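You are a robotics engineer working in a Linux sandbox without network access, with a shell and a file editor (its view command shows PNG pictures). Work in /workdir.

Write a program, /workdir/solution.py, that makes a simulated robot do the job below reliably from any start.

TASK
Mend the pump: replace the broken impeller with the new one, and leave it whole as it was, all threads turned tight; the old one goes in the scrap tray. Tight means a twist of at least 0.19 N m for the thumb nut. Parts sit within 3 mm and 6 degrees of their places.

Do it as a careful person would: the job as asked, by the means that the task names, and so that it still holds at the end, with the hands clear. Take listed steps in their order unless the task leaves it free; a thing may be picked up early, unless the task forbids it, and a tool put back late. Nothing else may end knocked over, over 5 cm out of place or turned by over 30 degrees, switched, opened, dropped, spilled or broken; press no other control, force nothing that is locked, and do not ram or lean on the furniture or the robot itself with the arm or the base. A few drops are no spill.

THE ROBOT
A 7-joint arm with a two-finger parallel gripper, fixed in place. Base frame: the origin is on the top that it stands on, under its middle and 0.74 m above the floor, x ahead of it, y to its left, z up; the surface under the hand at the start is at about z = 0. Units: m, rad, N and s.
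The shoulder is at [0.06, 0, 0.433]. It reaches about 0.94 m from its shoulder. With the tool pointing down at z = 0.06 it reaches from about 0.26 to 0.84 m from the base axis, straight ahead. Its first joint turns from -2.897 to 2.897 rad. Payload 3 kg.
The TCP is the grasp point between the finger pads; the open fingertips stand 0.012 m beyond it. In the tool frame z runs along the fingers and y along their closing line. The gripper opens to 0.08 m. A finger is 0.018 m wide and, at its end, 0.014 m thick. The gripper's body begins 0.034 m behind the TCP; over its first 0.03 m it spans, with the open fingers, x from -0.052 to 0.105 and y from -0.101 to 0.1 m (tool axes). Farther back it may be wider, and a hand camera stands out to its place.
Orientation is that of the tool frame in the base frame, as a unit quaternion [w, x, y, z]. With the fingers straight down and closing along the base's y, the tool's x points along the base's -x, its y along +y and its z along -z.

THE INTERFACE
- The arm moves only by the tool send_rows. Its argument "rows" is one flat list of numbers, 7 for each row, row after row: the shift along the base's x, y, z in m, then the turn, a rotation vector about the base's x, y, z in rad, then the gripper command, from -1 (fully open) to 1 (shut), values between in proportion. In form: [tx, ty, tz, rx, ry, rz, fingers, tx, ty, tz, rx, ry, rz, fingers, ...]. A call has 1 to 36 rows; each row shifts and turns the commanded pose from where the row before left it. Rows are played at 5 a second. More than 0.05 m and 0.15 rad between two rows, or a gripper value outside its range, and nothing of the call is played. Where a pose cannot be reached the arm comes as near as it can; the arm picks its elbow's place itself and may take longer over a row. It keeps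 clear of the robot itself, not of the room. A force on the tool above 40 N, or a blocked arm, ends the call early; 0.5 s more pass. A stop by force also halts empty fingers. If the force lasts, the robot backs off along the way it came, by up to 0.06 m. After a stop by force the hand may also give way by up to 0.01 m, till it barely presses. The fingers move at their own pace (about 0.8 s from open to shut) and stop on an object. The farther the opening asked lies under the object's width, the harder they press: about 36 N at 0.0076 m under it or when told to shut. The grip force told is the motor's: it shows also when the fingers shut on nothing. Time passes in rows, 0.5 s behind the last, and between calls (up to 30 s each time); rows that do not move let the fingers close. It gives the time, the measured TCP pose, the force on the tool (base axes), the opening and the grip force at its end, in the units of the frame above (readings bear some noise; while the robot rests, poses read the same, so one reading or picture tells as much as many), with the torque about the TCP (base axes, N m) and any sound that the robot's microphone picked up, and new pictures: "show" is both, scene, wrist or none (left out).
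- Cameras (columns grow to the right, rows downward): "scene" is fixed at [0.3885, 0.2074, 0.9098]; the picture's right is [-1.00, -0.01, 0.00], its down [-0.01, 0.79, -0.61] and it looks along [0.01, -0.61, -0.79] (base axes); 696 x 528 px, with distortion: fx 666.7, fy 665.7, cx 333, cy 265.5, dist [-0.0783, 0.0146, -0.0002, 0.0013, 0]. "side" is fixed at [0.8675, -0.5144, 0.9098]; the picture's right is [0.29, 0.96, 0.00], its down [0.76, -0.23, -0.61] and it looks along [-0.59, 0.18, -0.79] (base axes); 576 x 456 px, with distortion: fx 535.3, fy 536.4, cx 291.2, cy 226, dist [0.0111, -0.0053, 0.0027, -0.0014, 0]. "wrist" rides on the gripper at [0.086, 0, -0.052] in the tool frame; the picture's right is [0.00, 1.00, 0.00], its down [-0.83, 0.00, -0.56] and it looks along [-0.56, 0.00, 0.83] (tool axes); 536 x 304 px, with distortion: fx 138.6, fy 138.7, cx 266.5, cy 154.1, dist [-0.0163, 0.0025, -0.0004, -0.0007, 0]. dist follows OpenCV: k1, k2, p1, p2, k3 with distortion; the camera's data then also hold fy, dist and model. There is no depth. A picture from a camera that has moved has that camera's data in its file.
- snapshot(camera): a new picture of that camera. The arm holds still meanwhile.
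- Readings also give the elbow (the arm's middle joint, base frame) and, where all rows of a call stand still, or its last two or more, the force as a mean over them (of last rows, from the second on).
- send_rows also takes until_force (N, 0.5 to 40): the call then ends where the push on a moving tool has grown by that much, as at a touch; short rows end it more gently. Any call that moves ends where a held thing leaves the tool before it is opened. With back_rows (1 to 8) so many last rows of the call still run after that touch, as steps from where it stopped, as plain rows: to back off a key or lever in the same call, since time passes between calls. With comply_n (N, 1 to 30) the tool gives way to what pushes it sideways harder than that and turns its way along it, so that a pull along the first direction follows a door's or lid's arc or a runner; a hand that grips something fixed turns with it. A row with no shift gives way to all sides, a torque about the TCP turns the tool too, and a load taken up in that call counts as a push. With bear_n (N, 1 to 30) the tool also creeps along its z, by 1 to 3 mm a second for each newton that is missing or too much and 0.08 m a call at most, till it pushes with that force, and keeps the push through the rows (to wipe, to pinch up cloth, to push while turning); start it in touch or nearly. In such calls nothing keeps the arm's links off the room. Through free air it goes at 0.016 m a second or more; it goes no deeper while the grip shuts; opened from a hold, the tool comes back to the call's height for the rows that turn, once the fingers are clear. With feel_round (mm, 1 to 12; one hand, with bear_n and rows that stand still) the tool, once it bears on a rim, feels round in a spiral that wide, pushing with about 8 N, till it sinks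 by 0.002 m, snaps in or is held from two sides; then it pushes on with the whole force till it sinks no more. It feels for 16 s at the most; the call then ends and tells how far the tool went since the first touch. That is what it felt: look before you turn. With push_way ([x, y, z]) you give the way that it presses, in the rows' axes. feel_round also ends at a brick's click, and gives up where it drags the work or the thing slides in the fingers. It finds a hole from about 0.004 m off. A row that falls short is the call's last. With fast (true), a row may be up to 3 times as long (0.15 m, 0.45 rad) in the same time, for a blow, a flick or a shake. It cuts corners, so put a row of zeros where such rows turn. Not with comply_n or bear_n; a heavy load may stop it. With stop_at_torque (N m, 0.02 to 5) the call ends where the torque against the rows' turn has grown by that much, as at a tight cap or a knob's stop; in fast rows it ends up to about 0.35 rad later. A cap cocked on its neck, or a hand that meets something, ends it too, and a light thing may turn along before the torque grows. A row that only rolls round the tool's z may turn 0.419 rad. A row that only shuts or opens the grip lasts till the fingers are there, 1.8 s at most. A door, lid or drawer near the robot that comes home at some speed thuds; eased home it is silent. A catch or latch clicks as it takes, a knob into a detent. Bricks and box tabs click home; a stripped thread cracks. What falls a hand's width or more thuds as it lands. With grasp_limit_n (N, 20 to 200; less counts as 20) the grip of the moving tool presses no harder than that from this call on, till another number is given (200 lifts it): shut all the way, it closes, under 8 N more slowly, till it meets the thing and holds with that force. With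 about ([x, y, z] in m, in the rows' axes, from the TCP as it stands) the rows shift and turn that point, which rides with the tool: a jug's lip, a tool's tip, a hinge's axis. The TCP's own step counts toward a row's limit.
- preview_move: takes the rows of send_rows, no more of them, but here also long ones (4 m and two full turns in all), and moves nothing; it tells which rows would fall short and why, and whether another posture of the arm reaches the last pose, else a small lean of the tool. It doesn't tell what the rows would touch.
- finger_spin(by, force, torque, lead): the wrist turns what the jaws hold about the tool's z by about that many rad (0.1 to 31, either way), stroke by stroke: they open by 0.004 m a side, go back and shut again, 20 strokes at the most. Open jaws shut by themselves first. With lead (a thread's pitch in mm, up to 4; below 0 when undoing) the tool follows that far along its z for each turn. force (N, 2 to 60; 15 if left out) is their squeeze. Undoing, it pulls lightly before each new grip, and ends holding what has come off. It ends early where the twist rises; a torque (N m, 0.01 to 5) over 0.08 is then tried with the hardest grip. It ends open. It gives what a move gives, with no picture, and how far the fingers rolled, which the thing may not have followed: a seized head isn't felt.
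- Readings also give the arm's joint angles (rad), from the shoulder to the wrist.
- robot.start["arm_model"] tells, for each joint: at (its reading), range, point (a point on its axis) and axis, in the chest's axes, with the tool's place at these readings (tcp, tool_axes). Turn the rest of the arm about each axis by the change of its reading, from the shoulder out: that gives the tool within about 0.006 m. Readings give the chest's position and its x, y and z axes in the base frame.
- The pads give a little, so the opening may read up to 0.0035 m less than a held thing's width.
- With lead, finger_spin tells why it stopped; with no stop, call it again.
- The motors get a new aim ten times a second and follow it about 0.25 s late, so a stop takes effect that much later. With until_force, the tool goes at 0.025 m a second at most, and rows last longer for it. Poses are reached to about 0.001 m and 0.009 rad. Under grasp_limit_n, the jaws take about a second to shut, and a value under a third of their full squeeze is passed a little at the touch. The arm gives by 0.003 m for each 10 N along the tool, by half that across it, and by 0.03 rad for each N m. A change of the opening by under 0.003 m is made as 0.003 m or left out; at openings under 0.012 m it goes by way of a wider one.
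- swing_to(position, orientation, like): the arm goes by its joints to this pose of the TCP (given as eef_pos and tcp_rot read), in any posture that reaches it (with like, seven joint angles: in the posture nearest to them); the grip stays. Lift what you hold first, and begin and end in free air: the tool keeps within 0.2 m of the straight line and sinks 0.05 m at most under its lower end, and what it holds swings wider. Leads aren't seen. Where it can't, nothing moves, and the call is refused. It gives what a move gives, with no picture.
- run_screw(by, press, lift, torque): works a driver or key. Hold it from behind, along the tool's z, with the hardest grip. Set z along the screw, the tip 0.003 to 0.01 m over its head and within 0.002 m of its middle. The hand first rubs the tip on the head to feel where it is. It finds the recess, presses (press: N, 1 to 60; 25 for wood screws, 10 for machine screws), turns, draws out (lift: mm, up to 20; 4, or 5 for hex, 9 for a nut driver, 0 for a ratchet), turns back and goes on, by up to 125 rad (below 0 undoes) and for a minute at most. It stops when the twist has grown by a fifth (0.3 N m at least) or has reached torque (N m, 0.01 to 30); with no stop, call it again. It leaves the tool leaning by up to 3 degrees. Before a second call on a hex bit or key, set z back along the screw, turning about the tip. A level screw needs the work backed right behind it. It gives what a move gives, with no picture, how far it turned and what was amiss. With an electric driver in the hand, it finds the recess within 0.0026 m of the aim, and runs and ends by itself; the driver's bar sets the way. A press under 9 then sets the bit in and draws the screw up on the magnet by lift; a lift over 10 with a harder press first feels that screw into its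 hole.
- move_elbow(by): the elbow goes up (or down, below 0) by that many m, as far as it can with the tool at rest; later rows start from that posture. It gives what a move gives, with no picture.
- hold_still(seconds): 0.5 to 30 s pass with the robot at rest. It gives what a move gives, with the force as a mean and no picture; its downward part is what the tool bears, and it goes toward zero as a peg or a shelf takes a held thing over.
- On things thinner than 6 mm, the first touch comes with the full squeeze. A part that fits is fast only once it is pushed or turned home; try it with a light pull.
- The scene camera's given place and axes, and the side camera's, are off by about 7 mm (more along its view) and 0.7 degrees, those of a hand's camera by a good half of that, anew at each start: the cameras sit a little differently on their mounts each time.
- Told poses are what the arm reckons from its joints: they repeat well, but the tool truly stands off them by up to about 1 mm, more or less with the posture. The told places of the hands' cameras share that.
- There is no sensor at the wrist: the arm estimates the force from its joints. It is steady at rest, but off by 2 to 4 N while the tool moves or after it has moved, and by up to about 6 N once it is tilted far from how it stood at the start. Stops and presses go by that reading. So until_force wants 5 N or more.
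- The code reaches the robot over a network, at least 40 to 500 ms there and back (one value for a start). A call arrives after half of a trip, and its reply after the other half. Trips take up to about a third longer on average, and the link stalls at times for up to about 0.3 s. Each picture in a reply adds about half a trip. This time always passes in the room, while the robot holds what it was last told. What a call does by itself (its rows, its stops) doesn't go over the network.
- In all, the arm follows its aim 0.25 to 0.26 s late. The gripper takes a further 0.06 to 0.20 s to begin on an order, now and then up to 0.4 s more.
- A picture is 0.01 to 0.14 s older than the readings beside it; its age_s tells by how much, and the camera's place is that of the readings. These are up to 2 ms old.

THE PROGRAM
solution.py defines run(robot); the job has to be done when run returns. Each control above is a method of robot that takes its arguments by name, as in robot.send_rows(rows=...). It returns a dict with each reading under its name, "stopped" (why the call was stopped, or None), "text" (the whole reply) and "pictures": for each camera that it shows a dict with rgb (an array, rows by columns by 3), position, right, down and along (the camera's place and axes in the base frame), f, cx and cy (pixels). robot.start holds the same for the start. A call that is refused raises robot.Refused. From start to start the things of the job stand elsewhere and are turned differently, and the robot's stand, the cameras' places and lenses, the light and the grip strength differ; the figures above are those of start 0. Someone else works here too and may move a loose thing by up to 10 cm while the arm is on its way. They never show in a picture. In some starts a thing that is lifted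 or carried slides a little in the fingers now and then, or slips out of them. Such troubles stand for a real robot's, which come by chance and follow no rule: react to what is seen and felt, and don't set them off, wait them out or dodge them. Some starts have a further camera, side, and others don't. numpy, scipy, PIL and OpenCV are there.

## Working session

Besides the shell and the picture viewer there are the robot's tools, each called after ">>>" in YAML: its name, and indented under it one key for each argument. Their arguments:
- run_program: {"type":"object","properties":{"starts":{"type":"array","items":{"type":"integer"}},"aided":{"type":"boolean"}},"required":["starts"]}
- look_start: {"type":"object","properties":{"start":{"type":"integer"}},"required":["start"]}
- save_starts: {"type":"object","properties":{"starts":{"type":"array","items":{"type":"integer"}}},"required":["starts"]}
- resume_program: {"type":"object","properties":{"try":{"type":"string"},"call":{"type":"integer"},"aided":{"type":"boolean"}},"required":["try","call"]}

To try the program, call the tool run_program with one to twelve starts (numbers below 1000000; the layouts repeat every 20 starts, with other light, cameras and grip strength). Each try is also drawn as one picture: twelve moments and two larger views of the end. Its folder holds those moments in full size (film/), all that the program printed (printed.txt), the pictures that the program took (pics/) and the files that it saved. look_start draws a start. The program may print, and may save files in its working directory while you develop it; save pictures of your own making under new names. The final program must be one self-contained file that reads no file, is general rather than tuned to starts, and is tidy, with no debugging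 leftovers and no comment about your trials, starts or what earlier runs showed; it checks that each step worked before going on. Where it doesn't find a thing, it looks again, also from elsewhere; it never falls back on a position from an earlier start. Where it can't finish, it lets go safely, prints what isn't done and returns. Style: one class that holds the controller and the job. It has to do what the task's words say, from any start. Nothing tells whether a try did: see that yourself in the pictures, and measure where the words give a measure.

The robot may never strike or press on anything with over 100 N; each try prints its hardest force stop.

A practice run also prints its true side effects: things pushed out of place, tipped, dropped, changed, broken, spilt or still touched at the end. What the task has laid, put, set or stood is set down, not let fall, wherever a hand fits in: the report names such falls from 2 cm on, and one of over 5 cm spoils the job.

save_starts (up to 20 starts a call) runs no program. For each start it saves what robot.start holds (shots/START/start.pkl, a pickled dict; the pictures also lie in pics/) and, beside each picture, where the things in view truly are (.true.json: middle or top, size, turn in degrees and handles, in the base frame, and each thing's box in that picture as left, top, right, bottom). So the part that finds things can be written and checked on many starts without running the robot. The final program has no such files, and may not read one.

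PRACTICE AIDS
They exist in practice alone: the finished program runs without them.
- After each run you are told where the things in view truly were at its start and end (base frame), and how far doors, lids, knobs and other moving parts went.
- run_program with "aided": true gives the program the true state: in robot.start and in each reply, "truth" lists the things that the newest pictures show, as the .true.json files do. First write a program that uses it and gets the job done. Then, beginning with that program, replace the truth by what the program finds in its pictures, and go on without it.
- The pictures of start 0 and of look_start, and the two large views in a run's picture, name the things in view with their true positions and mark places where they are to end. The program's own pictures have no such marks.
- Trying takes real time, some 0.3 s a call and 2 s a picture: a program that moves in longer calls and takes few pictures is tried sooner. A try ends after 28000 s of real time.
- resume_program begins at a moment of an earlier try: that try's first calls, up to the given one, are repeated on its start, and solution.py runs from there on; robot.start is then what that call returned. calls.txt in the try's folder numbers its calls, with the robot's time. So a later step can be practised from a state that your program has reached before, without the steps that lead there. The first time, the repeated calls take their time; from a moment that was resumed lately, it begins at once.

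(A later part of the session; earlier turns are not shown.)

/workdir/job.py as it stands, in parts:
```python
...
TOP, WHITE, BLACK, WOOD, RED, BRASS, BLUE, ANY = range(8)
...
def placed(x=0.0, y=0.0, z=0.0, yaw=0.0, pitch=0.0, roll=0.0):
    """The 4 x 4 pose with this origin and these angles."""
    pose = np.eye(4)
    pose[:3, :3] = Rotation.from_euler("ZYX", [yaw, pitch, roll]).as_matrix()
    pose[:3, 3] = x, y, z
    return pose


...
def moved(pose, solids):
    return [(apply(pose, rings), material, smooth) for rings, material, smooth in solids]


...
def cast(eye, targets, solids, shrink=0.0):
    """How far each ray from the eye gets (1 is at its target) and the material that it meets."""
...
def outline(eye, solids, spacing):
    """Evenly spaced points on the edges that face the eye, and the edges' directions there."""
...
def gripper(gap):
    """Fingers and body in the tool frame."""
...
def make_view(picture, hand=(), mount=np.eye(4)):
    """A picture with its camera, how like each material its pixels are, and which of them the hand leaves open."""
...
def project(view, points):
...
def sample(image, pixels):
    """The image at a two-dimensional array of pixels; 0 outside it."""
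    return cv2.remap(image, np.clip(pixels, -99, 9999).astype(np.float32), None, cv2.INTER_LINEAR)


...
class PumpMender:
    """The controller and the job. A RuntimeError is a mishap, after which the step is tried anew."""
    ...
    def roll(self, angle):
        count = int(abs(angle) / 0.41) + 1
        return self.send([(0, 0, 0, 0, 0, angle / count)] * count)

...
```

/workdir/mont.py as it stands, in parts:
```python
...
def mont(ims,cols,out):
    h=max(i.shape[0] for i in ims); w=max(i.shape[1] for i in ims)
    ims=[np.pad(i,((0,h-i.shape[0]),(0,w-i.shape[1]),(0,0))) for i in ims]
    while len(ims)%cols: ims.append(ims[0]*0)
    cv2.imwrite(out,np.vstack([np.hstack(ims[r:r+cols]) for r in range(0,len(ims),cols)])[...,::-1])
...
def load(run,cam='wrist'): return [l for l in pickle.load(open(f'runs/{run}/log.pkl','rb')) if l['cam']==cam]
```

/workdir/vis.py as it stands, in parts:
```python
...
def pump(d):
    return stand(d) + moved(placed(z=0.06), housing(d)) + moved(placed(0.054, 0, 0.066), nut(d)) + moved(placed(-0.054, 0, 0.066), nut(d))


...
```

```bash
cd /workdir; ls runs; ls runs/015_start20; grep -n -B4 -A6 "left the tool" runs/015_start20/log.txt | cut -c1-330
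```

```text
002_start14
003_start14
004_start14
005_start14
006_start14
007_start14
008_start14
009_start14
010_start14
011_start14
012_start14
013_start14
014_start0
014_start1
014_start10
014_start13
014_start2
014_start3
014_start4
014_start5
014_start6
014_start7
014_start8
014_start9
015_start20
015_start21
015_start25
015_start26
calls.txt
film
film.png
log.txt
pics
printed.txt
snaps
solution.py
229-      true in hand [-14.   0.   2.] tilt 0
230-#158 snap side
231-      true in hand [-14.   0.   2.] tilt 0
232-      = [ 0.388 -0.191  0.   ]
233:#159 send10  t=304.9 p=[0.3868, -0.1908, 0.0525] y=194 pi=0 q=[0.1 2.5 0.2] F=[0.7, 0.7, -0.5] Tz=0.15 gap=0.0 stopped in row 10: the held thing left the tool; the commanded pose is now the measured one
234-! put_aside housing the housing slipped out of the fingers
235-> back_off 
236-#160 send6  t=306.9 p=[0.3864, -0.1911, 0.1602] y=194 pi=0 q=[ 0.6  2.7 -0.3] F=[0.1, 0.7, -1.1] Tz=0.03 gap=0.0 
237-> put_aside housing
238-> pick_up housing
239-> search housing
--
277-#184 send1  t=345.7 p=[0.4181, -0.4311, 0.1231] y=180 pi=-0 q=[ 0.4  2.1 -0.5] F=[-0.4, 1.0, 0.5] Tz=0.17 gap=0.0295 
278-#185 send11 {'until_force': 6} t=348.8 p=[0.4181, -0.4315, 0.0921] y=180 pi=-0 q=[ 0.4  2.1 -0.4] F=[-0.5, -0.1, 1.6] Tz=0.05 gap=0.0295 
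279-#186 send1  t=350.4 p=[0.4181, -0.4313, 0.0922] y=180 pi=0 q=[ 0.4  2.1 -0.4] F=[0.8, 2.2, 0.2] Tz=0.03 gap=0.0139 
280-#187 send6 {'until_force': 15} t=352.5 p=[0.4179, -0.4314, 0.1222] y=180 pi=0 q=[ 0.5  2.1 -0.5] F=[-0.4, 0.0, -0.8] Tz=0.04 gap=0.0139 
281:#188 send17  t=355.5 p=[0.2568, -0.3187, 0.1367] y=222 pi=-0 q=[ 0.5  2.7 -1.1] F=[0.9, 0.8, -0.1] Tz=0.11 gap=0.0 heard: thud|stopped in row 8: the held thing left the tool; the commanded pose is now the measured one
282-! scrap broken impeller the broken impeller slipped out of the fingers
283-> back_off 
284-#189 send2  t=356.8 p=[0.2565, -0.3185, 0.1601] y=222 pi=-0 q=[ 0.7  2.7 -1.3] F=[0.6, -0.2, 0.6] Tz=0.04 gap=0.0 
285-> scrap broken impeller
286-> pick_up broken impeller
287-> search broken impeller
--
470-      settle 2 ['0.44(0.2892,-0.3013,0.0000,0.0)']
471-#314 send1  t=600.7 p=[0.2893, -0.3016, 0.0468] y=180 pi=0 q=[-0.1  2.5 -0.1] F=[-0.9, 1.3, 1.5] Tz=0.15 gap=0.0248 
472-#315 send4 {'until_force': 15} t=602.4 p=[0.2893, -0.3015, 0.0666] y=180 pi=-0 q=[-0.   2.6 -0.2] F=[0.9, 0.7, 0.6] Tz=0.05 gap=0.0248 
473-> slide_on thumb nut
474:#316 send13  t=605.4 p=[0.4072, -0.4188, 0.1797] y=170 pi=0 q=[ 0.5  2.2 -0.4] F=[-0.6, -0.1, 0.6] Tz=0.18 gap=0.0 heard: thud|stopped in row 9: the held thing left the tool; the commanded pose is now the measured one
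475-! slide_on thumb nut the thumb nut slipped out of the fingers
476-! refit thumb nut the thumb nut slipped out of the fingers
477-> back_off 
478-#317 send1  t=606.5 p=[0.407, -0.4183, 0.1897] y=170 pi=-0 q=[ 0.5  2.2 -0.4] F=[-0.4, 0.4, -0.6] Tz=0.18 gap=0.0 
479-> refit thumb nut
480-> pick_up thumb nut
```

```bash
cd /workdir; grep -v "^#" runs/015_start25/log.txt | cut -c1-220 | grep -v "^> ease" | head -150
```

```text
> survey 
> search pump
      settle 16 ['0.44(0.2369,-0.4605,0.0000,135.0)', '0.06(-0.0120,-0.4509,0.0000,163.9)', '0.04(0.1347,-0.6691,0.0000,105.7)']
      settle 16 ['0.45(0.2338,-0.4713,0.0000,135.3)', '0.05(0.4953,-0.1913,0.0000,-20.6)']
      settle 16 ['0.51(0.2297,-0.4755,0.0000,134.7)', '0.04(-0.0220,-0.4407,0.0000,115.5)', '0.03(0.1598,-0.7777,0.0000,-169.8)']
      settle 16 ['0.51(0.2381,-0.4680,0.0000,134.7)']
      fit [-1.3 -2.7  0.3  1.5  0.6 -5.   2.   3.5 -4.8] 0.66
      settle 16 ['0.43(0.2370,-0.4606,0.0000,135.0)']
      settle 16 ['0.50(0.2297,-0.4755,0.0000,134.8)']
      settle 1 ['0.29(0.0579,-0.6456,0.0000,116.7)', '0.22(0.0585,-0.6421,0.0000,117.1)', '0.18(0.0478,-0.6250,0.0000,116.6)']
> search scrap tray
      settle 1 ['0.46(0.0316,-0.1981,0.0000,139.2)', '0.12(0.2827,0.0268,0.0000,134.8)', '0.05(-0.0909,0.6811,0.0000,79.7)']
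      settle 1 ['0.50(0.0328,-0.2035,0.0000,139.2)', '0.15(0.5849,-0.2575,0.0000,23.6)', '0.12(0.3823,-0.0736,0.0000,67.4)']
      settle 1 ['0.08(0.0114,-0.2733,0.0000,62.0)', '0.05(0.4992,-0.1884,0.0000,91.9)']
> search new impeller
      settle 5 ['0.45(0.3463,-0.3278,0.0000,59.7)', '0.16(-0.3707,-0.4347,0.0000,49.3)', '0.15(0.1988,-0.7906,0.0000,144.2)']
      settle 5 ['0.45(0.3466,-0.3293,0.0000,153.7)', '0.28(0.2043,-0.8039,0.0000,24.1)', '0.16(0.4231,0.7613,0.0000,64.7)']
      settle 5 ['0.54(0.3475,-0.3287,0.0000,58.5)', '0.20(0.0293,-0.4414,0.0000,30.0)', '0.11(0.0695,-0.4995,0.0000,90.7)']
> put_aside thumb nut
> unscrew thumb nut
      = 0.01
      = 0.06
      = 0.02
      = 0.01
      = 0.02
      = 0.05
      = 0.04
      true in hand [ 0.  0. 23.] tilt 1
      fit [ 0.7 -0.2 -0.1 -3.5  0. ] 0.76
> free_place thumb nut
      true in hand [ 0.  0. 23.] tilt 1
      true in hand [ 0.  0. 23.] tilt 1
      true in hand [ 0.  0. 23.] tilt 1
      = [ 0.371 -0.597  0.   ]
      settle 2 ['0.62(0.3721,-0.5983,0.0000,0.0)']
> put_aside thumb nut
> unscrew thumb nut
      = 0.07
      = 0.04
      = 0.02
      = 0.05
      = 0.04
      = 0.03
      = 0.05
      true in hand [-1.  0. 23.] tilt 0
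      fit [ 1.1 -0.2  0.  -2.5  0. ] 0.7
> free_place thumb nut
      true in hand [-1.  0. 24.] tilt 0
      true in hand [-1.  0. 24.] tilt 0
      true in hand [-1.  0. 24.] tilt 0
      = [ 0.421 -0.427  0.   ]
      settle 2 ['0.63(0.4223,-0.4274,0.0000,0.0)']
> put_aside housing
      true in hand [-13.  -0.   3.] tilt 0
      fit [-0.  -0.4  0.3 -4.5  1.8] 0.57
> free_place housing
      true in hand [-13.  -0.   3.] tilt 0
      true in hand [-13.  -0.   4.] tilt 0
      true in hand [-13.  -0.   3.] tilt 0
      = [ 0.501 -0.547  0.   ]
      settle 7 ['0.56(0.5020,-0.5479,0.0000,90.4)']
> scrap broken impeller
      true in hand [ 1.  0. 17.] tilt 22
      settle 1 ['0.50(0.0342,-0.2059,0.0000,139.3)']
      true in hand [ 1.  0. 16.] tilt 15
      settle 1 ['0.48(0.0326,-0.2040,0.0000,139.4)']
> refit new impeller
> pick_up new impeller
      settle 5 ['0.61(0.3461,-0.3294,0.0000,61.4)']
      settle 5 ['0.54(0.3464,-0.3295,0.0000,60.9)']
> slide_on new impeller
      true in hand [ 1. -0. 16.] tilt 0
      fit [ 1.1 -0.5 -0.7 12.9  9.3] 0.55
> refit housing
> pick_up housing
      settle 7 ['0.57(0.5021,-0.5479,0.0000,90.4)']
      settle 7 ['0.46(0.5018,-0.5481,0.0000,90.4)']
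> slide_on housing
      true in hand [-13.   0.   1.] tilt 0
      fit [ 0.5 -0.5  0.2 -3.5 -0.1] 0.54
> refit thumb nut
> pick_up thumb nut
      settle 2 ['0.64(0.3719,-0.5982,0.0000,0.0)']
      settle 2 ['0.57(0.3720,-0.5982,0.0000,0.0)']
> slide_on thumb nut
      true in hand [-0. -0. 23.] tilt 1
      fit [ 0.1 -0.2 -0.5  5.7  0. ] 0.75
> screw_down thumb nut
      = 0.01
      = 0.03
      = 0.09
      = 0.03
      = 0.07
      = 0.02
      = 0.05
      = 0.06
      = 0.02
      = 0.06
      = 0.37
      = 0.44
> refit thumb nut
> pick_up thumb nut
      settle 2 ['0.62(0.4223,-0.4273,0.0000,0.0)']
      settle 2 ['0.53(0.4222,-0.4272,0.0000,0.0)']
> slide_on thumb nut
      true in hand [-0. -0. 22.] tilt 0
      fit [-0.2 -0.4 -0.7  4.2  0. ] 0.72
> screw_down thumb nut
      = 0.08
      = 0.01
      = 0.04
      = 0.1
      = 0.04
      = 0.06
      = 0.03
      = 0.0
      = 0.0
      = 0.22
      = 0.31
      = 0.39
END [('pump', '(0.2410,-0.4670,0.0000,134.8)'), ('scrap tray', '(0.0326,-0.2040,0.0000,139.4)'), ('leaflet', '(0.0579,-0.6456,0.0000,116.7)'), ('thumb nut', '(0.2029,-0.4286,0.0660,134.8)'), ('thumb nut', '(0.2790,-0.505
```

```bash
cd /workdir; sed -n 215,345p runs/015_start20/log.txt | cut -c1-250
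```

```text
      settle 2 ['0.55(0.2889,-0.3012,0.0000,0.0)']
> put_aside housing
#150 send10  t=289.7 p=[0.4182, -0.4311, 0.1369] y=225 pi=0 q=[ 0.6  2.1 -1.2] F=[0.5, 0.3, -1.3] Tz=0.17 gap=0.0727 
#151 send1  t=290.8 p=[0.418, -0.4305, 0.1221] y=225 pi=-0 q=[ 0.6  2.1 -1.2] F=[0.1, 0.4, -0.8] Tz=0.17 gap=0.0727 
#152 send10 {'until_force': 6} t=293.7 p=[0.4179, -0.4311, 0.0931] y=225 pi=0 q=[ 0.5  2.1 -1.1] F=[-0.5, 0.1, -0.2] Tz=0.16 gap=0.0727 
#153 send1  t=295.9 p=[0.4173, -0.4318, 0.0926] y=225 pi=0 q=[ 0.5  2.1 -1.1] F=[0.6, 0.3, -1.2] Tz=0.09 gap=0.0576 
#154 send9 {'until_force': 15} t=298.6 p=[0.4173, -0.4317, 0.1353] y=225 pi=0 q=[ 0.6  2.1 -1.2] F=[-0.2, 0.4, -0.1] Tz=0.11 gap=0.0576 
#155 snap wrist
      true in hand [-14.   0.   2.] tilt 0
      fit [ 0.3 -0.5 -0.  -1.1  4.7] 0.45
> free_place housing
#156 snap scene
      true in hand [-14.   0.   2.] tilt 0
#157 snap wrist
      true in hand [-14.   0.   2.] tilt 0
#158 snap side
      true in hand [-14.   0.   2.] tilt 0
      = [ 0.388 -0.191  0.   ]
#159 send10  t=304.9 p=[0.3868, -0.1908, 0.0525] y=194 pi=0 q=[0.1 2.5 0.2] F=[0.7, 0.7, -0.5] Tz=0.15 gap=0.0 stopped in row 10: the held thing left the tool; the commanded pose is now the measured one
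! put_aside housing the housing slipped out of the fingers
> back_off 
#160 send6  t=306.9 p=[0.3864, -0.1911, 0.1602] y=194 pi=0 q=[ 0.6  2.7 -0.3] F=[0.1, 0.7, -1.1] Tz=0.03 gap=0.0 
> put_aside housing
> pick_up housing
> search housing
#161 snap scene
      settle 7 ['0.52(0.3509,-0.1905,0.0000,105.3)', '0.20(0.4517,-0.5032,0.0000,-61.5)', '0.07(0.4836,-0.2761,0.0000,-88.8)']
#162 snap wrist
      settle 7 ['0.53(0.3523,-0.1939,0.0000,105.1)', '0.06(0.5770,0.7330,0.0000,5.5)', '0.06(0.4477,-0.3082,0.0000,158.3)']
#163 snap side
      settle 7 ['0.47(0.3536,-0.1930,0.0000,104.7)', '0.14(0.2422,-0.4980,0.0000,129.8)', '0.11(0.3706,-0.6532,0.0000,129.3)']
#164 send4  t=314.6 p=[0.3523, -0.1939, 0.0767] y=195 pi=-0 q=[0.  2.6 0.2] F=[0.7, 0.3, 0.0] Tz=0.07 gap=0.0796 
#165 snap wrist
      settle 7 ['0.51(0.3522,-0.1937,0.0000,105.0)']
#166 send2  t=317.1 p=[0.3522, -0.1937, 0.0772] y=195 pi=0 q=[0.1 2.6 0.2] F=[-0.1, -0.3, 0.3] Tz=0.03 gap=0.0796 
#167 send1  t=318.2 p=[0.3526, -0.1937, 0.0637] y=195 pi=-0 q=[-0.   2.6  0.3] F=[0.8, 1.3, 0.4] Tz=0.05 gap=0.0796 
#168 send11 {'until_force': 6} t=321.3 p=[0.3527, -0.1938, 0.0328] y=195 pi=0 q=[-0.1  2.5  0.5] F=[0.7, -0.2, -0.9] Tz=0.07 gap=0.0796 
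#169 snap wrist
      settle 7 ['0.38(0.3520,-0.1939,0.0000,105.1)']
#170 send1  t=324.4 p=[0.3529, -0.194, 0.0328] y=195 pi=0 q=[-0.1  2.5  0.5] F=[0.1, -0.1, -0.7] Tz=0.07 gap=0.0578 
#171 send4 {'until_force': 15} t=326.1 p=[0.3526, -0.1938, 0.0523] y=195 pi=0 q=[-0.1  2.5  0.4] F=[-0.4, 0.4, -1.6] Tz=0.11 gap=0.0578 
#172 snap wrist
      true in hand [-13.  -0.   3.] tilt 1
      fit [-0.3 -0.4 -0.   0.2  2.2] 0.51
> free_place housing
#173 snap scene
      true in hand [-13.  -0.   3.] tilt 1
#174 snap wrist
      true in hand [-13.  -0.   3.] tilt 1
#175 snap side
      true in hand [-13.  -0.   3.] tilt 1
      = [ 0.488 -0.171  0.   ]
#176 send5  t=331.9 p=[0.4881, -0.1713, 0.052] y=195 pi=0 q=[0.3 2.3 0.1] F=[0.2, 0.7, -1.3] Tz=0.11 gap=0.0578 
#177 send1  t=333.7 p=[0.4891, -0.1711, 0.0454] y=195 pi=-0 q=[0.3 2.3 0.1] F=[0.6, -0.3, -1.7] Tz=0.08 gap=0.0578 
#178 send7 {'until_force': 6} t=335.9 p=[0.4888, -0.1714, 0.0325] y=195 pi=-0 q=[0.3 2.3 0.1] F=[-1.2, 1.1, -0.8] Tz=0.03 gap=0.0578 stopped in row 6: the force on the tool changed by as much as was asked; the commanded pose now lies on the row's lin
#179 send3 {'until_force': 6} t=337.3 p=[0.489, -0.1712, 0.0326] y=195 pi=-0 q=[0.3 2.3 0.1] F=[-0.4, 0.2, 0.5] Tz=0.03 gap=0.0578 stopped in row 2: the force on the tool changed by as much as was asked; the commanded pose now lies on the row's line,
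#180 send1  t=338.7 p=[0.489, -0.1712, 0.0325] y=195 pi=-0 q=[0.3 2.3 0.1] F=[-0.1, -0.2, -0.3] Tz=0.02 gap=0.0736 
#181 send3  t=340.4 p=[0.489, -0.1711, 0.0779] y=195 pi=0 q=[0.4 2.4 0. ] F=[0.1, 0.9, -0.6] Tz=0.05 gap=0.0736 
#182 snap wrist
      settle 7 ['0.53(0.4886,-0.1717,0.0000,104.8)']
> scrap broken impeller
#183 send10  t=344.5 p=[0.4175, -0.4308, 0.1371] y=181 pi=0 q=[ 0.5  2.1 -0.5] F=[0.1, 0.9, 0.0] Tz=0.19 gap=0.0295 
#184 send1  t=345.7 p=[0.4181, -0.4311, 0.1231] y=180 pi=-0 q=[ 0.4  2.1 -0.5] F=[-0.4, 1.0, 0.5] Tz=0.17 gap=0.0295 
#185 send11 {'until_force': 6} t=348.8 p=[0.4181, -0.4315, 0.0921] y=180 pi=-0 q=[ 0.4  2.1 -0.4] F=[-0.5, -0.1, 1.6] Tz=0.05 gap=0.0295 
#186 send1  t=350.4 p=[0.4181, -0.4313, 0.0922] y=180 pi=0 q=[ 0.4  2.1 -0.4] F=[0.8, 2.2, 0.2] Tz=0.03 gap=0.0139 
#187 send6 {'until_force': 15} t=352.5 p=[0.4179, -0.4314, 0.1222] y=180 pi=0 q=[ 0.5  2.1 -0.5] F=[-0.4, 0.0, -0.8] Tz=0.04 gap=0.0139 
#188 send17  t=355.5 p=[0.2568, -0.3187, 0.1367] y=222 pi=-0 q=[ 0.5  2.7 -1.1] F=[0.9, 0.8, -0.1] Tz=0.11 gap=0.0 heard: thud|stopped in row 8: the held thing left the tool; the commanded pose is now the measured one
! scrap broken impeller the broken impeller slipped out of the fingers
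> back_off 
#189 send2  t=356.8 p=[0.2565, -0.3185, 0.1601] y=222 pi=-0 q=[ 0.7  2.7 -1.3] F=[0.6, -0.2, 0.6] Tz=0.04 gap=0.0 
> scrap broken impeller
> pick_up broken impeller
> search broken impeller
#190 snap scene
      settle 4 ['0.28(0.2908,-0.3455,0.0000,59.9)', '0.10(0.3018,-0.3468,0.0000,80.0)', '0.08(0.4477,-0.3869,0.0000,130.0)']
#191 snap wrist
      settle 4 ['0.47(0.2932,-0.3436,0.0000,95.0)', '0.12(0.6455,-0.1796,0.0000,20.0)', '0.11(0.3851,0.0693,0.0000,100.5)']
#192 snap side
      settle 4 ['0.46(0.2933,-0.3431,0.0000,64.3)', '0.11(-0.0468,-0.3577,0.0000,9.0)', '0.07(0.4444,-0.3887,0.0000,70.2)']
#193 send20  t=366.4 p=[0.2936, -0.3448, 0.0735] y=110 pi=0 q=[0.1 2.5 0.6] F=[-0.1, 0.3, -0.8] Tz=0.06 gap=0.0379 
#194 snap wrist
      settle 4 ['0.43(0.2934,-0.3447,0.0000,-0.2)']
#195 send2  t=368.8 p=[0.2935, -0.3437, 0.0734] y=120 pi=-0 q=[0.1 2.5 0.5] F=[-0.6, 1.0, -1.2] Tz=0.04 gap=0.0379 
#196 send1  t=369.9 p=[0.2937, -0.3449, 0.0585] y=119 pi=-0 q=[0.  2.5 0.5] F=[0.1, 0.7, -0.8] Tz=0.05 gap=0.0379 
#197 send11 {'until_force': 6} t=373.0 p=[0.2943, -0.3448, 0.0294] y=119 pi=-0 q=[-0.   2.5  0.6] F=[-0.2, -0.2, -1.0] Tz=0.11 gap=0.0379 
#198 snap wrist
      settle 4 ['0.33(0.2936,-0.3452,0.0000,120.6)']
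#199 send1  t=375.4 p=[0.2942, -0.3448, 0.0294] y=119 pi=-0 q=[-0.   2.5  0.6] F=[-0.4, -0.1, -1.2] Tz=0.11 gap=0.0133 
#200 send4 {'until_force': 15} t=377.1 p=[0.293, -0.3447, 0.0488] y=119 pi=-0 q=[0.  2.5 0.5] F=[0.5, 0.7, -0.4] Tz=0.09 gap=0.0133 
#201 send23  t=383.1 p=[0.1158, -0.2215, 0.1132] y=257 pi=-0 q=[ 0.6  2.9 -2.2] F=[0.9, -0.7, -0.2] Tz=0.19 gap=0.0133 
#202 snap wrist
      true in hand [ 3. -0. 16.] tilt 18
      settle 1 ['0.47(0.1146,-0.2147,0.0000,124.1)']
#203 send3  t=385.8 p=[0.1162, -0.2222, 0.074] y=258 pi=-0 q=[ 0.2  2.8 -1.6] F=[-0.9, 0.9, -0.5] Tz=0.15 gap=0.0133 
#204 snap wrist
      true in hand [ 3. -0. 17.] tilt 10
      settle 1 ['0.44(0.1146,-0.2148,0.0000,124.1)']
#205 send2  t=388.2 p=[0.1163, -0.2221, 0.0454] y=258 pi=0 q=[ 0.3  2.7 -0.8] F=[-0.8, 0.2, 0.6] Tz=-0.01 gap=0.0133 
#206 send7 {'until_force': 6} t=390.2 p=[0.1162, -0.2228, 0.0334] y=258 pi=0 q=[ 0.3  2.7 -0.8] F=[-1.4, 0.8, 0.4] Tz=0.05 gap=0.0133 stopped in row 6: the force on the tool changed by as much as was asked; the commanded pose now lies on the row's li
#207 send3 {'until_force': 6} t=391.6 p=[0.1162, -0.2228, 0.0333] y=258 pi=-0 q=[ 0.3  2.7 -0.8] F=[-0.2, 0.4, -0.8] Tz=0.04 gap=0.0133 stopped in row 2: the force on the tool changed by as much as was asked; the commanded pose now lies on the row's 
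#208 send1  t=392.9 p=[0.1162, -0.2228, 0.0332] y=258 pi=-0 q=[ 0.3  2.7 -0.8] F=[-0.4, 0.2, -0.6] Tz=0.03 gap=0.0303 
#209 send3  t=394.6 p=[0.1171, -0.2232, 0.0784] y=258 pi=-1 q=[ 0.1  2.9 -1.8] F=[-0.2, -0.2, -1.0] Tz=0.05 gap=0.0303 
> refit new impeller
> pick_up new impeller
#210 send12  t=399.0 p=[0.4787, -0.3131, 0.0733] y=277 pi=-0 q=[ 0.6  2.1 -1.6] F=[-0.7, 1.3, 0.2] Tz=0.02 gap=0.0382 
#211 snap wrist
      settle 5 ['0.43(0.4803,-0.3130,0.0000,37.5)']
#212 send2  t=401.7 p=[0.4801, -0.3127, 0.0731] y=278 pi=0 q=[ 0.6  2.1 -1.7] F=[0.5, 0.6, -1.1] Tz=0.01 gap=0.0382 
#213 send1  t=402.8 p=[0.4804, -0.3133, 0.0589] y=277 pi=-0 q=[ 0.5  2.1 -1.6] F=[0.1, -0.7, -1.0] Tz=0.16 gap=0.0382 
#214 send11 {'until_force': 6} t=405.9 p=[0.4802, -0.3131, 0.028] y=278 pi=-0 q=[ 0.5  2.1 -1.6] F=[-0.5, 0.5, 0.4] Tz=-0.11 gap=0.0382 
#215 snap wrist
      settle 5 ['0.44(0.4801,-0.3125,0.0000,37.8)']
#216 send1  t=408.5 p=[0.4803, -0.3132, 0.0282] y=278 pi=-0 q=[ 0.5  2.1 -1.6] F=[-0.3, 0.4, 0.5] Tz=-0.11 gap=0.0133 
#217 send4 {'until_force': 15} t=410.2 p=[0.4806, -0.3132, 0.0487] y=278 pi=0 q=[ 0.5  2.1 -1.6] F=[-0.9, 1.2, -0.6] Tz=-0.09 gap=0.0133 
> slide_on new impeller
#218 send17  t=414.7 p=[0.4171, -0.4318, 0.1194] y=195 pi=-0 q=[ 0.4  2.1 -0.8] F=[-1.0, 1.0, -0.1] Tz=0.0 gap=0.0132 
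#219 snap wrist
      true in hand [ 1.  0. 15.] tilt 0
      fit [ 1.1 -0.  -0.5 11.1  2.2] 0.47
#220 send1  t=416.6 p=[0.418, -0.4306, 0.1196] y=195 pi=-0 q=[ 0.4  2.1 -0.8] F=[-1.0, 0.5, -0.2] Tz=-0.03 gap=0.0132 
#221 send11 {'until_force': 6} t=419.8 p=[0.4177, -0.4308, 0.092] y=195 pi=0 q=[ 0.4  2.1 -0.7] F=[0.6, -0.4, -0.2] Tz=0.1 gap=0.0132 stopped in row 11: the force on the tool changed by as much as was asked; the commanded pose now lies on the row's l
#222 send2 {'until_force': 6} t=421.2 p=[0.4182, -0.431, 0.092] y=195 pi=-0 q=[ 0.4  2.1 -0.7] F=[-0.1, 0.8, 0.0] Tz=0.11 gap=0.0132 stopped in row 2: the force on the tool changed by as much as was asked; the commanded pose now lies on the row's lin
#223 send1  t=422.6 p=[0.4182, -0.431, 0.0919] y=195 pi=-0 q=[ 0.4  2.1 -0.7] F=[0.0, 0.2, -0.8] Tz=0.12 gap=0.0301 
#224 send3  t=424.1 p=[0.4182, -0.4305, 0.1372] y=195 pi=0 q=[ 0.4  2.1 -0.8] F=[-2.3, 0.9, -0.9] Tz=0.06 gap=0.0301 
> refit housing
> pick_up housing
#225 send10  t=427.1 p=[0.4882, -0.1711, 0.0776] y=195 pi=0 q=[ 0.3  2.4 -0.1] F=[0.0, 1.4, -0.2] Tz=-0.02 gap=0.08 
#226 snap wrist
      settle 7 ['0.51(0.4887,-0.1719,0.0000,104.8)']
#227 send2  t=429.3 p=[0.4887, -0.1723, 0.0778] y=194 pi=0 q=[ 0.3  2.4 -0.1] F=[-1.1, 1.9, -1.1] Tz=0.04 gap=0.08 
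#228 send1  t=430.5 p=[0.4889, -0.1721, 0.0618] y=195 pi=0 q=[ 0.2  2.4 -0.1] F=[-0.4, -0.5, -0.3] Tz=0.15 gap=0.08 
```

```bash
cd /workdir; sed -n 455,500p runs/015_start20/log.txt | cut -c1-250; cat shots/0/pics/*scene*.true.json 2>/dev/null | head -c 3500; ls shots/0 shots/0/pics
```

```text
#304 send1  t=583.0 p=[0.3797, -0.393, 0.114] y=319 pi=0 q=[ 0.8  2.2 -2.6] F=[2.1, 1.6, 1.0] Tz=0.28 gap=0.0248 
#305 send2  t=584.3 p=[0.3793, -0.3925, 0.1139] y=292 pi=-0 q=[ 0.7  2.3 -2.2] F=[-0.8, 2.6, 1.0] Tz=0.54 gap=0.0244 
> ease thumb nut
#306 send1  t=585.7 p=[0.3789, -0.3937, 0.1137] y=291 pi=0 q=[ 0.7  2.2 -2.2] F=[-1.1, 0.0, 0.2] Tz=0.08 gap=0.0355 
      = 0.46
#307 send2  t=587.1 p=[0.3789, -0.3938, 0.1541] y=291 pi=-0 q=[ 0.8  2.3 -2.2] F=[-2.0, -0.5, 0.3] Tz=0.08 gap=0.0355 
> refit thumb nut
> pick_up thumb nut
#308 send19  t=592.2 p=[0.2888, -0.3018, 0.093] y=180 pi=0 q=[ 0.1  2.6 -0.2] F=[-0.8, -0.2, 0.3] Tz=0.12 gap=0.0495 
#309 snap wrist
      settle 2 ['0.56(0.2891,-0.3013,0.0000,0.0)']
#310 send1  t=594.2 p=[0.2886, -0.301, 0.0931] y=180 pi=-0 q=[ 0.1  2.6 -0.2] F=[-1.6, 1.1, -0.7] Tz=0.15 gap=0.0495 
#311 send1  t=595.3 p=[0.2896, -0.3014, 0.0783] y=180 pi=0 q=[ 0.1  2.6 -0.2] F=[-0.5, 2.0, 1.0] Tz=0.1 gap=0.0495 
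#312 send11 {'until_force': 6} t=598.4 p=[0.2891, -0.3016, 0.0466] y=180 pi=0 q=[-0.1  2.5 -0.1] F=[-0.8, 1.2, 1.7] Tz=0.15 gap=0.0495 
#313 snap wrist
      settle 2 ['0.44(0.2892,-0.3013,0.0000,0.0)']
#314 send1  t=600.7 p=[0.2893, -0.3016, 0.0468] y=180 pi=0 q=[-0.1  2.5 -0.1] F=[-0.9, 1.3, 1.5] Tz=0.15 gap=0.0248 
#315 send4 {'until_force': 15} t=602.4 p=[0.2893, -0.3015, 0.0666] y=180 pi=-0 q=[-0.   2.6 -0.2] F=[0.9, 0.7, 0.6] Tz=0.05 gap=0.0248 
> slide_on thumb nut
#316 send13  t=605.4 p=[0.4072, -0.4188, 0.1797] y=170 pi=0 q=[ 0.5  2.2 -0.4] F=[-0.6, -0.1, 0.6] Tz=0.18 gap=0.0 heard: thud|stopped in row 9: the held thing left the tool; the commanded pose is now the measured one
! slide_on thumb nut the thumb nut slipped out of the fingers
! refit thumb nut the thumb nut slipped out of the fingers
> back_off 
#317 send1  t=606.5 p=[0.407, -0.4183, 0.1897] y=170 pi=-0 q=[ 0.5  2.2 -0.4] F=[-0.4, 0.4, -0.6] Tz=0.18 gap=0.0 
> refit thumb nut
> pick_up thumb nut
> search thumb nut
#318 snap scene
      settle 2 ['0.08(0.2059,-0.3508,0.0000,0.0)', '0.05(0.8391,-0.3203,0.0000,0.0)', '0.02(0.7201,-0.1625,0.0000,0.0)']
#319 snap wrist
      settle 2 ['0.04(0.4339,-0.5213,0.0000,0.0)']
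#320 snap side
      settle 2 ['0.03(0.4193,-0.5229,0.0000,0.0)']
#321 send8  t=611.6 p=[0.3477, -0.3467, 0.3402] y=179 pi=0 q=[ 0.7  2.5 -1. ] F=[0.0, 0.0, 0.9] Tz=0.08 gap=0.0492 
#322 snap scene
      settle 2 ['0.09(0.2074,-0.3444,0.0000,0.0)', '0.05(0.8375,-0.3175,0.0000,0.0)', '0.02(0.7428,-0.2062,0.0000,0.0)']
#323 snap wrist
      settle 2 ['0.23(0.2179,-0.3219,0.0000,0.0)']
#324 snap side
      settle 2 ['0.09(0.1990,-0.3150,0.0000,0.0)']
#325 send11  t=617.3 p=[0.4579, -0.1357, 0.3399] y=113 pi=-0 q=[1.1 2.6 0.4] F=[-1.3, 1.3, 0.8] Tz=0.08 gap=0.0492 
#326 snap scene
      settle 2 ['0.07(0.2059,-0.3514,0.0000,0.0)', '0.06(0.8433,-0.3268,0.0000,0.0)', '0.04(0.6419,-0.1230,0.0000,0.0)']
#327 snap wrist
      settle 2 ['0.10(0.1997,-0.3404,0.0000,0.0)']
#328 snap side
{"time_s": 0.0, "things": [{"name": "new impeller", "centre": [0.48, -0.314, 0.013], "size": [0.04, 0.04, 0.025], "yaw": 127.0, "tilt": 0, "foot_top_z": [0.0, 0.025], "box": [254, 343, 279, 368]}, {"name": "pump housing", "centre": [0.427, -0.421, 0.09], "size": [0.132, 0.086, 0.06], "yaw": 135.0, "tilt": 0, "foot_top_z": [0.06, 0.12], "box": [276, 243, 340, 300]}, {"name": "thumb nut", "centre": [0.455, -0.47, 0.091], "size": [0.026, 0.026, 0.05], "yaw": 135.0, "tilt": 0, "foot_top_z": [0.066, 0.116], "box": [275, 227, 292, 257]}, {"name": "thumb nut", "centre": [0.379, -0.393, 0.091], "size": [0.026, 0.026, 0.05], "yaw": 135.0, "tilt": 0, "foot_top_z": [0.066, 0.116], "box": [323, 266, 342, 297]}, {"name": "scrap", "top": [0.114, -0.214, 0.004], "size": [0.116, 0.086], "yaw": 124.0}, {"name": "leaflet", "centre": [0.274, -0.672, 0.133], "size": [0.42, 0.193, 0.265], "yaw": 130.0, "tilt": 0, "foot_top_z": [0.0, 0.265], "box": [280, 8, 528, 287]}, {"name": "scrap tray", "centre": [0.114, -0.214, 0.013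], "size": [0.13, 0.1, 0.025], "yaw": 124.0, "tilt": 0, "foot_top_z": [0.0, 0.025], "box": [460, 363, 570, 461]}]}shots/0:
pics
start.pkl

shots/0/pics:
000_scene.json
000_scene.png
000_scene.true.json
000_side.json
000_side.png
000_side.true.json
000_wrist.json
000_wrist.png
000_wrist.true.json
```

```bash
cd /workdir; cat data2.py mont.py; grep -n "free_place\|^!\|END" runs/015_start21/log.txt | cut -c1-400 | head -20; ls runs/015_start21/snaps | sort -n | tr '\n' ' '
```

```text
import pickle, json, numpy as np
from see import *
from mont import mont
STARTS=(0,1,2,3,4,5,6,7,8,9,10,13)
def tcp(l):
    T=np.eye(4); q=l['q']; T[:3,:3]=Rotation.from_quat([q[1],q[2],q[3],q[0]]).as_matrix(); T[:3,3]=l['p']; return T
def view(l,m=np.eye(4)): return make_view(l["pic"], moved(tcp(l),gripper(l["gap"])) if l["cam"]=="wrist" else (), m)
def log(run): return pickle.load(open(f'runs/{run}/log.pkl','rb'))
def truth(s): return json.load(open(f'shots/{s}/pics/000_scene.true.json'))['things']+json.load(open(f'shots/{s}/pics/000_side.true.json'))['things']
def thing(T,name):
    t=[t for t in T if t['name']==name]; return t[0] if t else None
def pump_true(s):
    T=truth(s); n=[t['centre'][:2] for t in T if t['name']=='thumb nut']; h=thing(T,'pump housing'); Y=np.radians(h['yaw'])
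    c=np.mean(np.unique(n,axis=0),0); return np.r_[c,Y]
def mount(q):
    M=np.eye(4); M[:3,3]=q[:3]; M[:3,:3]=Rotation.from_rotvec(q[3:6]).as_matrix(); return M
import pickle,cv2,numpy as np,sys
def mont(ims,cols,out):
    h=max(i.shape[0] for i in ims); w=max(i.shape[1] for i in ims)
    ims=[np.pad(i,((0,h-i.shape[0]),(0,w-i.shape[1]),(0,0))) for i in ims]
    while len(ims)%cols: ims.append(ims[0]*0)
    cv2.imwrite(out,np.vstack([np.hstack(ims[r:r+cols]) for r in range(0,len(ims),cols)])[...,::-1])
def crop(im,x0,y0,x1,y1,k): return cv2.resize(im[y0:y1,x0:x1],None,fx=k,fy=k,interpolation=cv2.INTER_CUBIC)
def load(run,cam='wrist'): return [l for l in pickle.load(open(f'runs/{run}/log.pkl','rb')) if l['cam']==cam]
114:> free_place thumb nut
200:> free_place thumb nut
225:> free_place housing
281:! free_place housing there is no free place for the housing
282:! put_aside housing there is no free place for the housing
289:> free_place housing
345:! free_place housing there is no free place for the housing
346:! put_aside housing there is no free place for the housing
353:> free_place housing
409:! free_place housing there is no free place for the housing
410:! put_aside housing there is no free place for the housing
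417:> free_place housing
473:! free_place housing there is no free place for the housing
474:! put_aside housing there is no free place for the housing
481:> free_place housing
537:! free_place housing there is no free place for the housing
538:! put_aside housing there is no free place for the housing
541:END [('pump', '(0.5725,0.2746,0.0000,-134.9)'), ('scrap tray', '(0.4244,0.1187,0.0000,57.8)'), ('leaflet', '(0.6828,0.0107,0.0000,-138.7)'), ('thumb nut', '(0.4916,0.4135,0.0000,0.0)'), ('thumb nut', '(0.5723,0.4738,0.0000,0.0)'), ('housing', None), ('broken impeller', '(0.5725,0.2746,0.0640,-134.9)'), ('new impeller', '(0.3858,0.3070,0.0000,56.6)')] cpu 47.946236303
state149.pkl state186.pkl state187.pkl state219.pkl state220.pkl state25.pkl state252.pkl state253.pkl state285.pkl state286.pkl state318.pkl state87.pkl 2.pkl 3.pkl 4.pkl 6.pkl 7.pkl 8.pkl 9.pkl 11.pkl 13.pkl 15.pkl 17.pkl 19.pkl 20.pkl 21.pkl 22.pkl 23.pkl 24.pkl 25.pkl 77.pkl 78.pkl 79.pkl 80.pkl 87.pkl 139.pkl 140.pkl 141.pkl 142.pkl 149.pkl 155.pkl 156.pkl 157.pkl 158.pkl 160.pkl 161.pkl 162.pkl 164.pkl 165.pkl 166.pkl 168.pkl 169.pkl 170.pkl 172.pkl 173.pkl 174.pkl 176.pkl 177.pkl 178.pkl 180.pkl 181.pkl 182.pkl 184.pkl 185.pkl 186.pkl 188.pkl 189.pkl 190.pkl 191.pkl 193.pkl 194.pkl 195.pkl 197.pkl 198.pkl 199.pkl 201.pkl 202.pkl 203.pkl 205.pkl 206.pkl 207.pkl 209.pkl 210.pkl 211.pkl 213.pkl 214.pkl 215.pkl 217.pkl 218.pkl 219.pkl 221.pkl 222.pkl 223.pkl 224.pkl 226.pkl 227.pkl 228.pkl 230.pkl 231.pkl 232.pkl 234.pkl 235.pkl 236.pkl 238.pkl 239.pkl 240.pkl 242.pkl 243.pkl 244.pkl 246.pkl 247.pkl 248.pkl 250.pkl 251.pkl 252.pkl 254.pkl 255.pkl 256.pkl 257.pkl 259.pkl 260.pkl 261.pkl 263.pkl 264.pkl 265.pkl 267.pkl 268.pkl 269.pkl 271.pkl 272.pkl 273.pkl 275.pkl 276.pkl 277.pkl 279.pkl 280.pkl 281.pkl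 283.pkl 284.pkl 285.pkl 287.pkl 288.pkl 289.pkl 290.pkl 292.pkl 293.pkl 294.pkl 296.pkl 297.pkl 298.pkl 300.pkl 301.pkl 302.pkl 304.pkl 305.pkl 306.pkl 308.pkl 309.pkl 310.pkl 312.pkl 313.pkl 314.pkl 316.pkl 317.pkl 318.pkl 
```

```bash
cd /workdir; cat > off.py <<'E'
# offline helpers on the dev logs
import pickle, sys, importlib, numpy as np, cv2
import job
from job import *
from mont import mont, crop
def snap(run,n):
    s=pickle.load(open(f'runs/{run}/snaps/{n}.pkl','rb')); s['pic']['rgb']=cv2.imdecode(s['pic']['rgb'],1); return s
def tcp(s):
    T=placed(*s['p']); T[:3,:3]=Rotation.from_quat(np.roll(s['q'],-1)).as_matrix(); return T
def view(s):
    v=make_view(s['pic'],moved(tcp(s),gripper(s['gap'])),s['mount']); v['raw']=s['pic']['rgb']; return v
class Fake:
    Refused=Exception
    def __init__(s,sn): s.start=dict(pictures={'scene':0,'wrist':0,'side':0},eef_pos=sn['p'],tcp_rot=sn['q'],finger_gap=sn['gap'])
def mender(sn):
    m=PumpMender(Fake(sn))
    for t,p in zip(m.things,sn['poses']): t.pose=p
    return m
def draw(v,solids,k=4,box=None,col=(255,0,255)):
    eye=v['camera'][:3,3]
    pts,_=outline(eye,solids,0.0006); pts=pts[cast(eye,pts,solids,1e-4)[0]>1]
    px=project(v,pts); c=px.mean(0); r=box or int(np.ptp(px,axis=0).max()*0.9)+6
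    M=np.array([[1/k,0,c[0]-r],[0,1/k,c[1]-r]])
    im=cv2.warpAffine(v['raw'],M,(2*r*k,2*r*k),flags=cv2.INTER_CUBIC|cv2.WARP_INVERSE_MAP)
    a=im.copy()
    for x,y in (px-c+r)*k: cv2.circle(a,(int(round(x)),int(round(y))),0,col,-1)
    return np.hstack([im,a])
E
cat > t9.py <<'E'
from off import *
S=[snap('015_start21',n) for n in (156,157,158)]; V=[view(s) for s in S]; m=mender(S[0])
ticks=np.arange(-0.4,0.4,0.01); grid=np.dstack(np.meshgrid(ticks,ticks,[0.0]))+m.pump.pose[:3,3]
ims=[cv2.resize(sample(v['raw'],project(v,grid)),None,fx=5,fy=5) for v in V]
b=[cv2.blur(sample(v['likeness'][TOP],project(v,grid)),(2,2)) for v in V]
ims+=[cv2.resize(np.dstack([x]*3)*255,None,fx=5,fy=5,interpolation=0).astype(np.uint8) for x in b]
mont(ims,3,'v/a.png')
E
python t9.py
```

```text
(no output)
```

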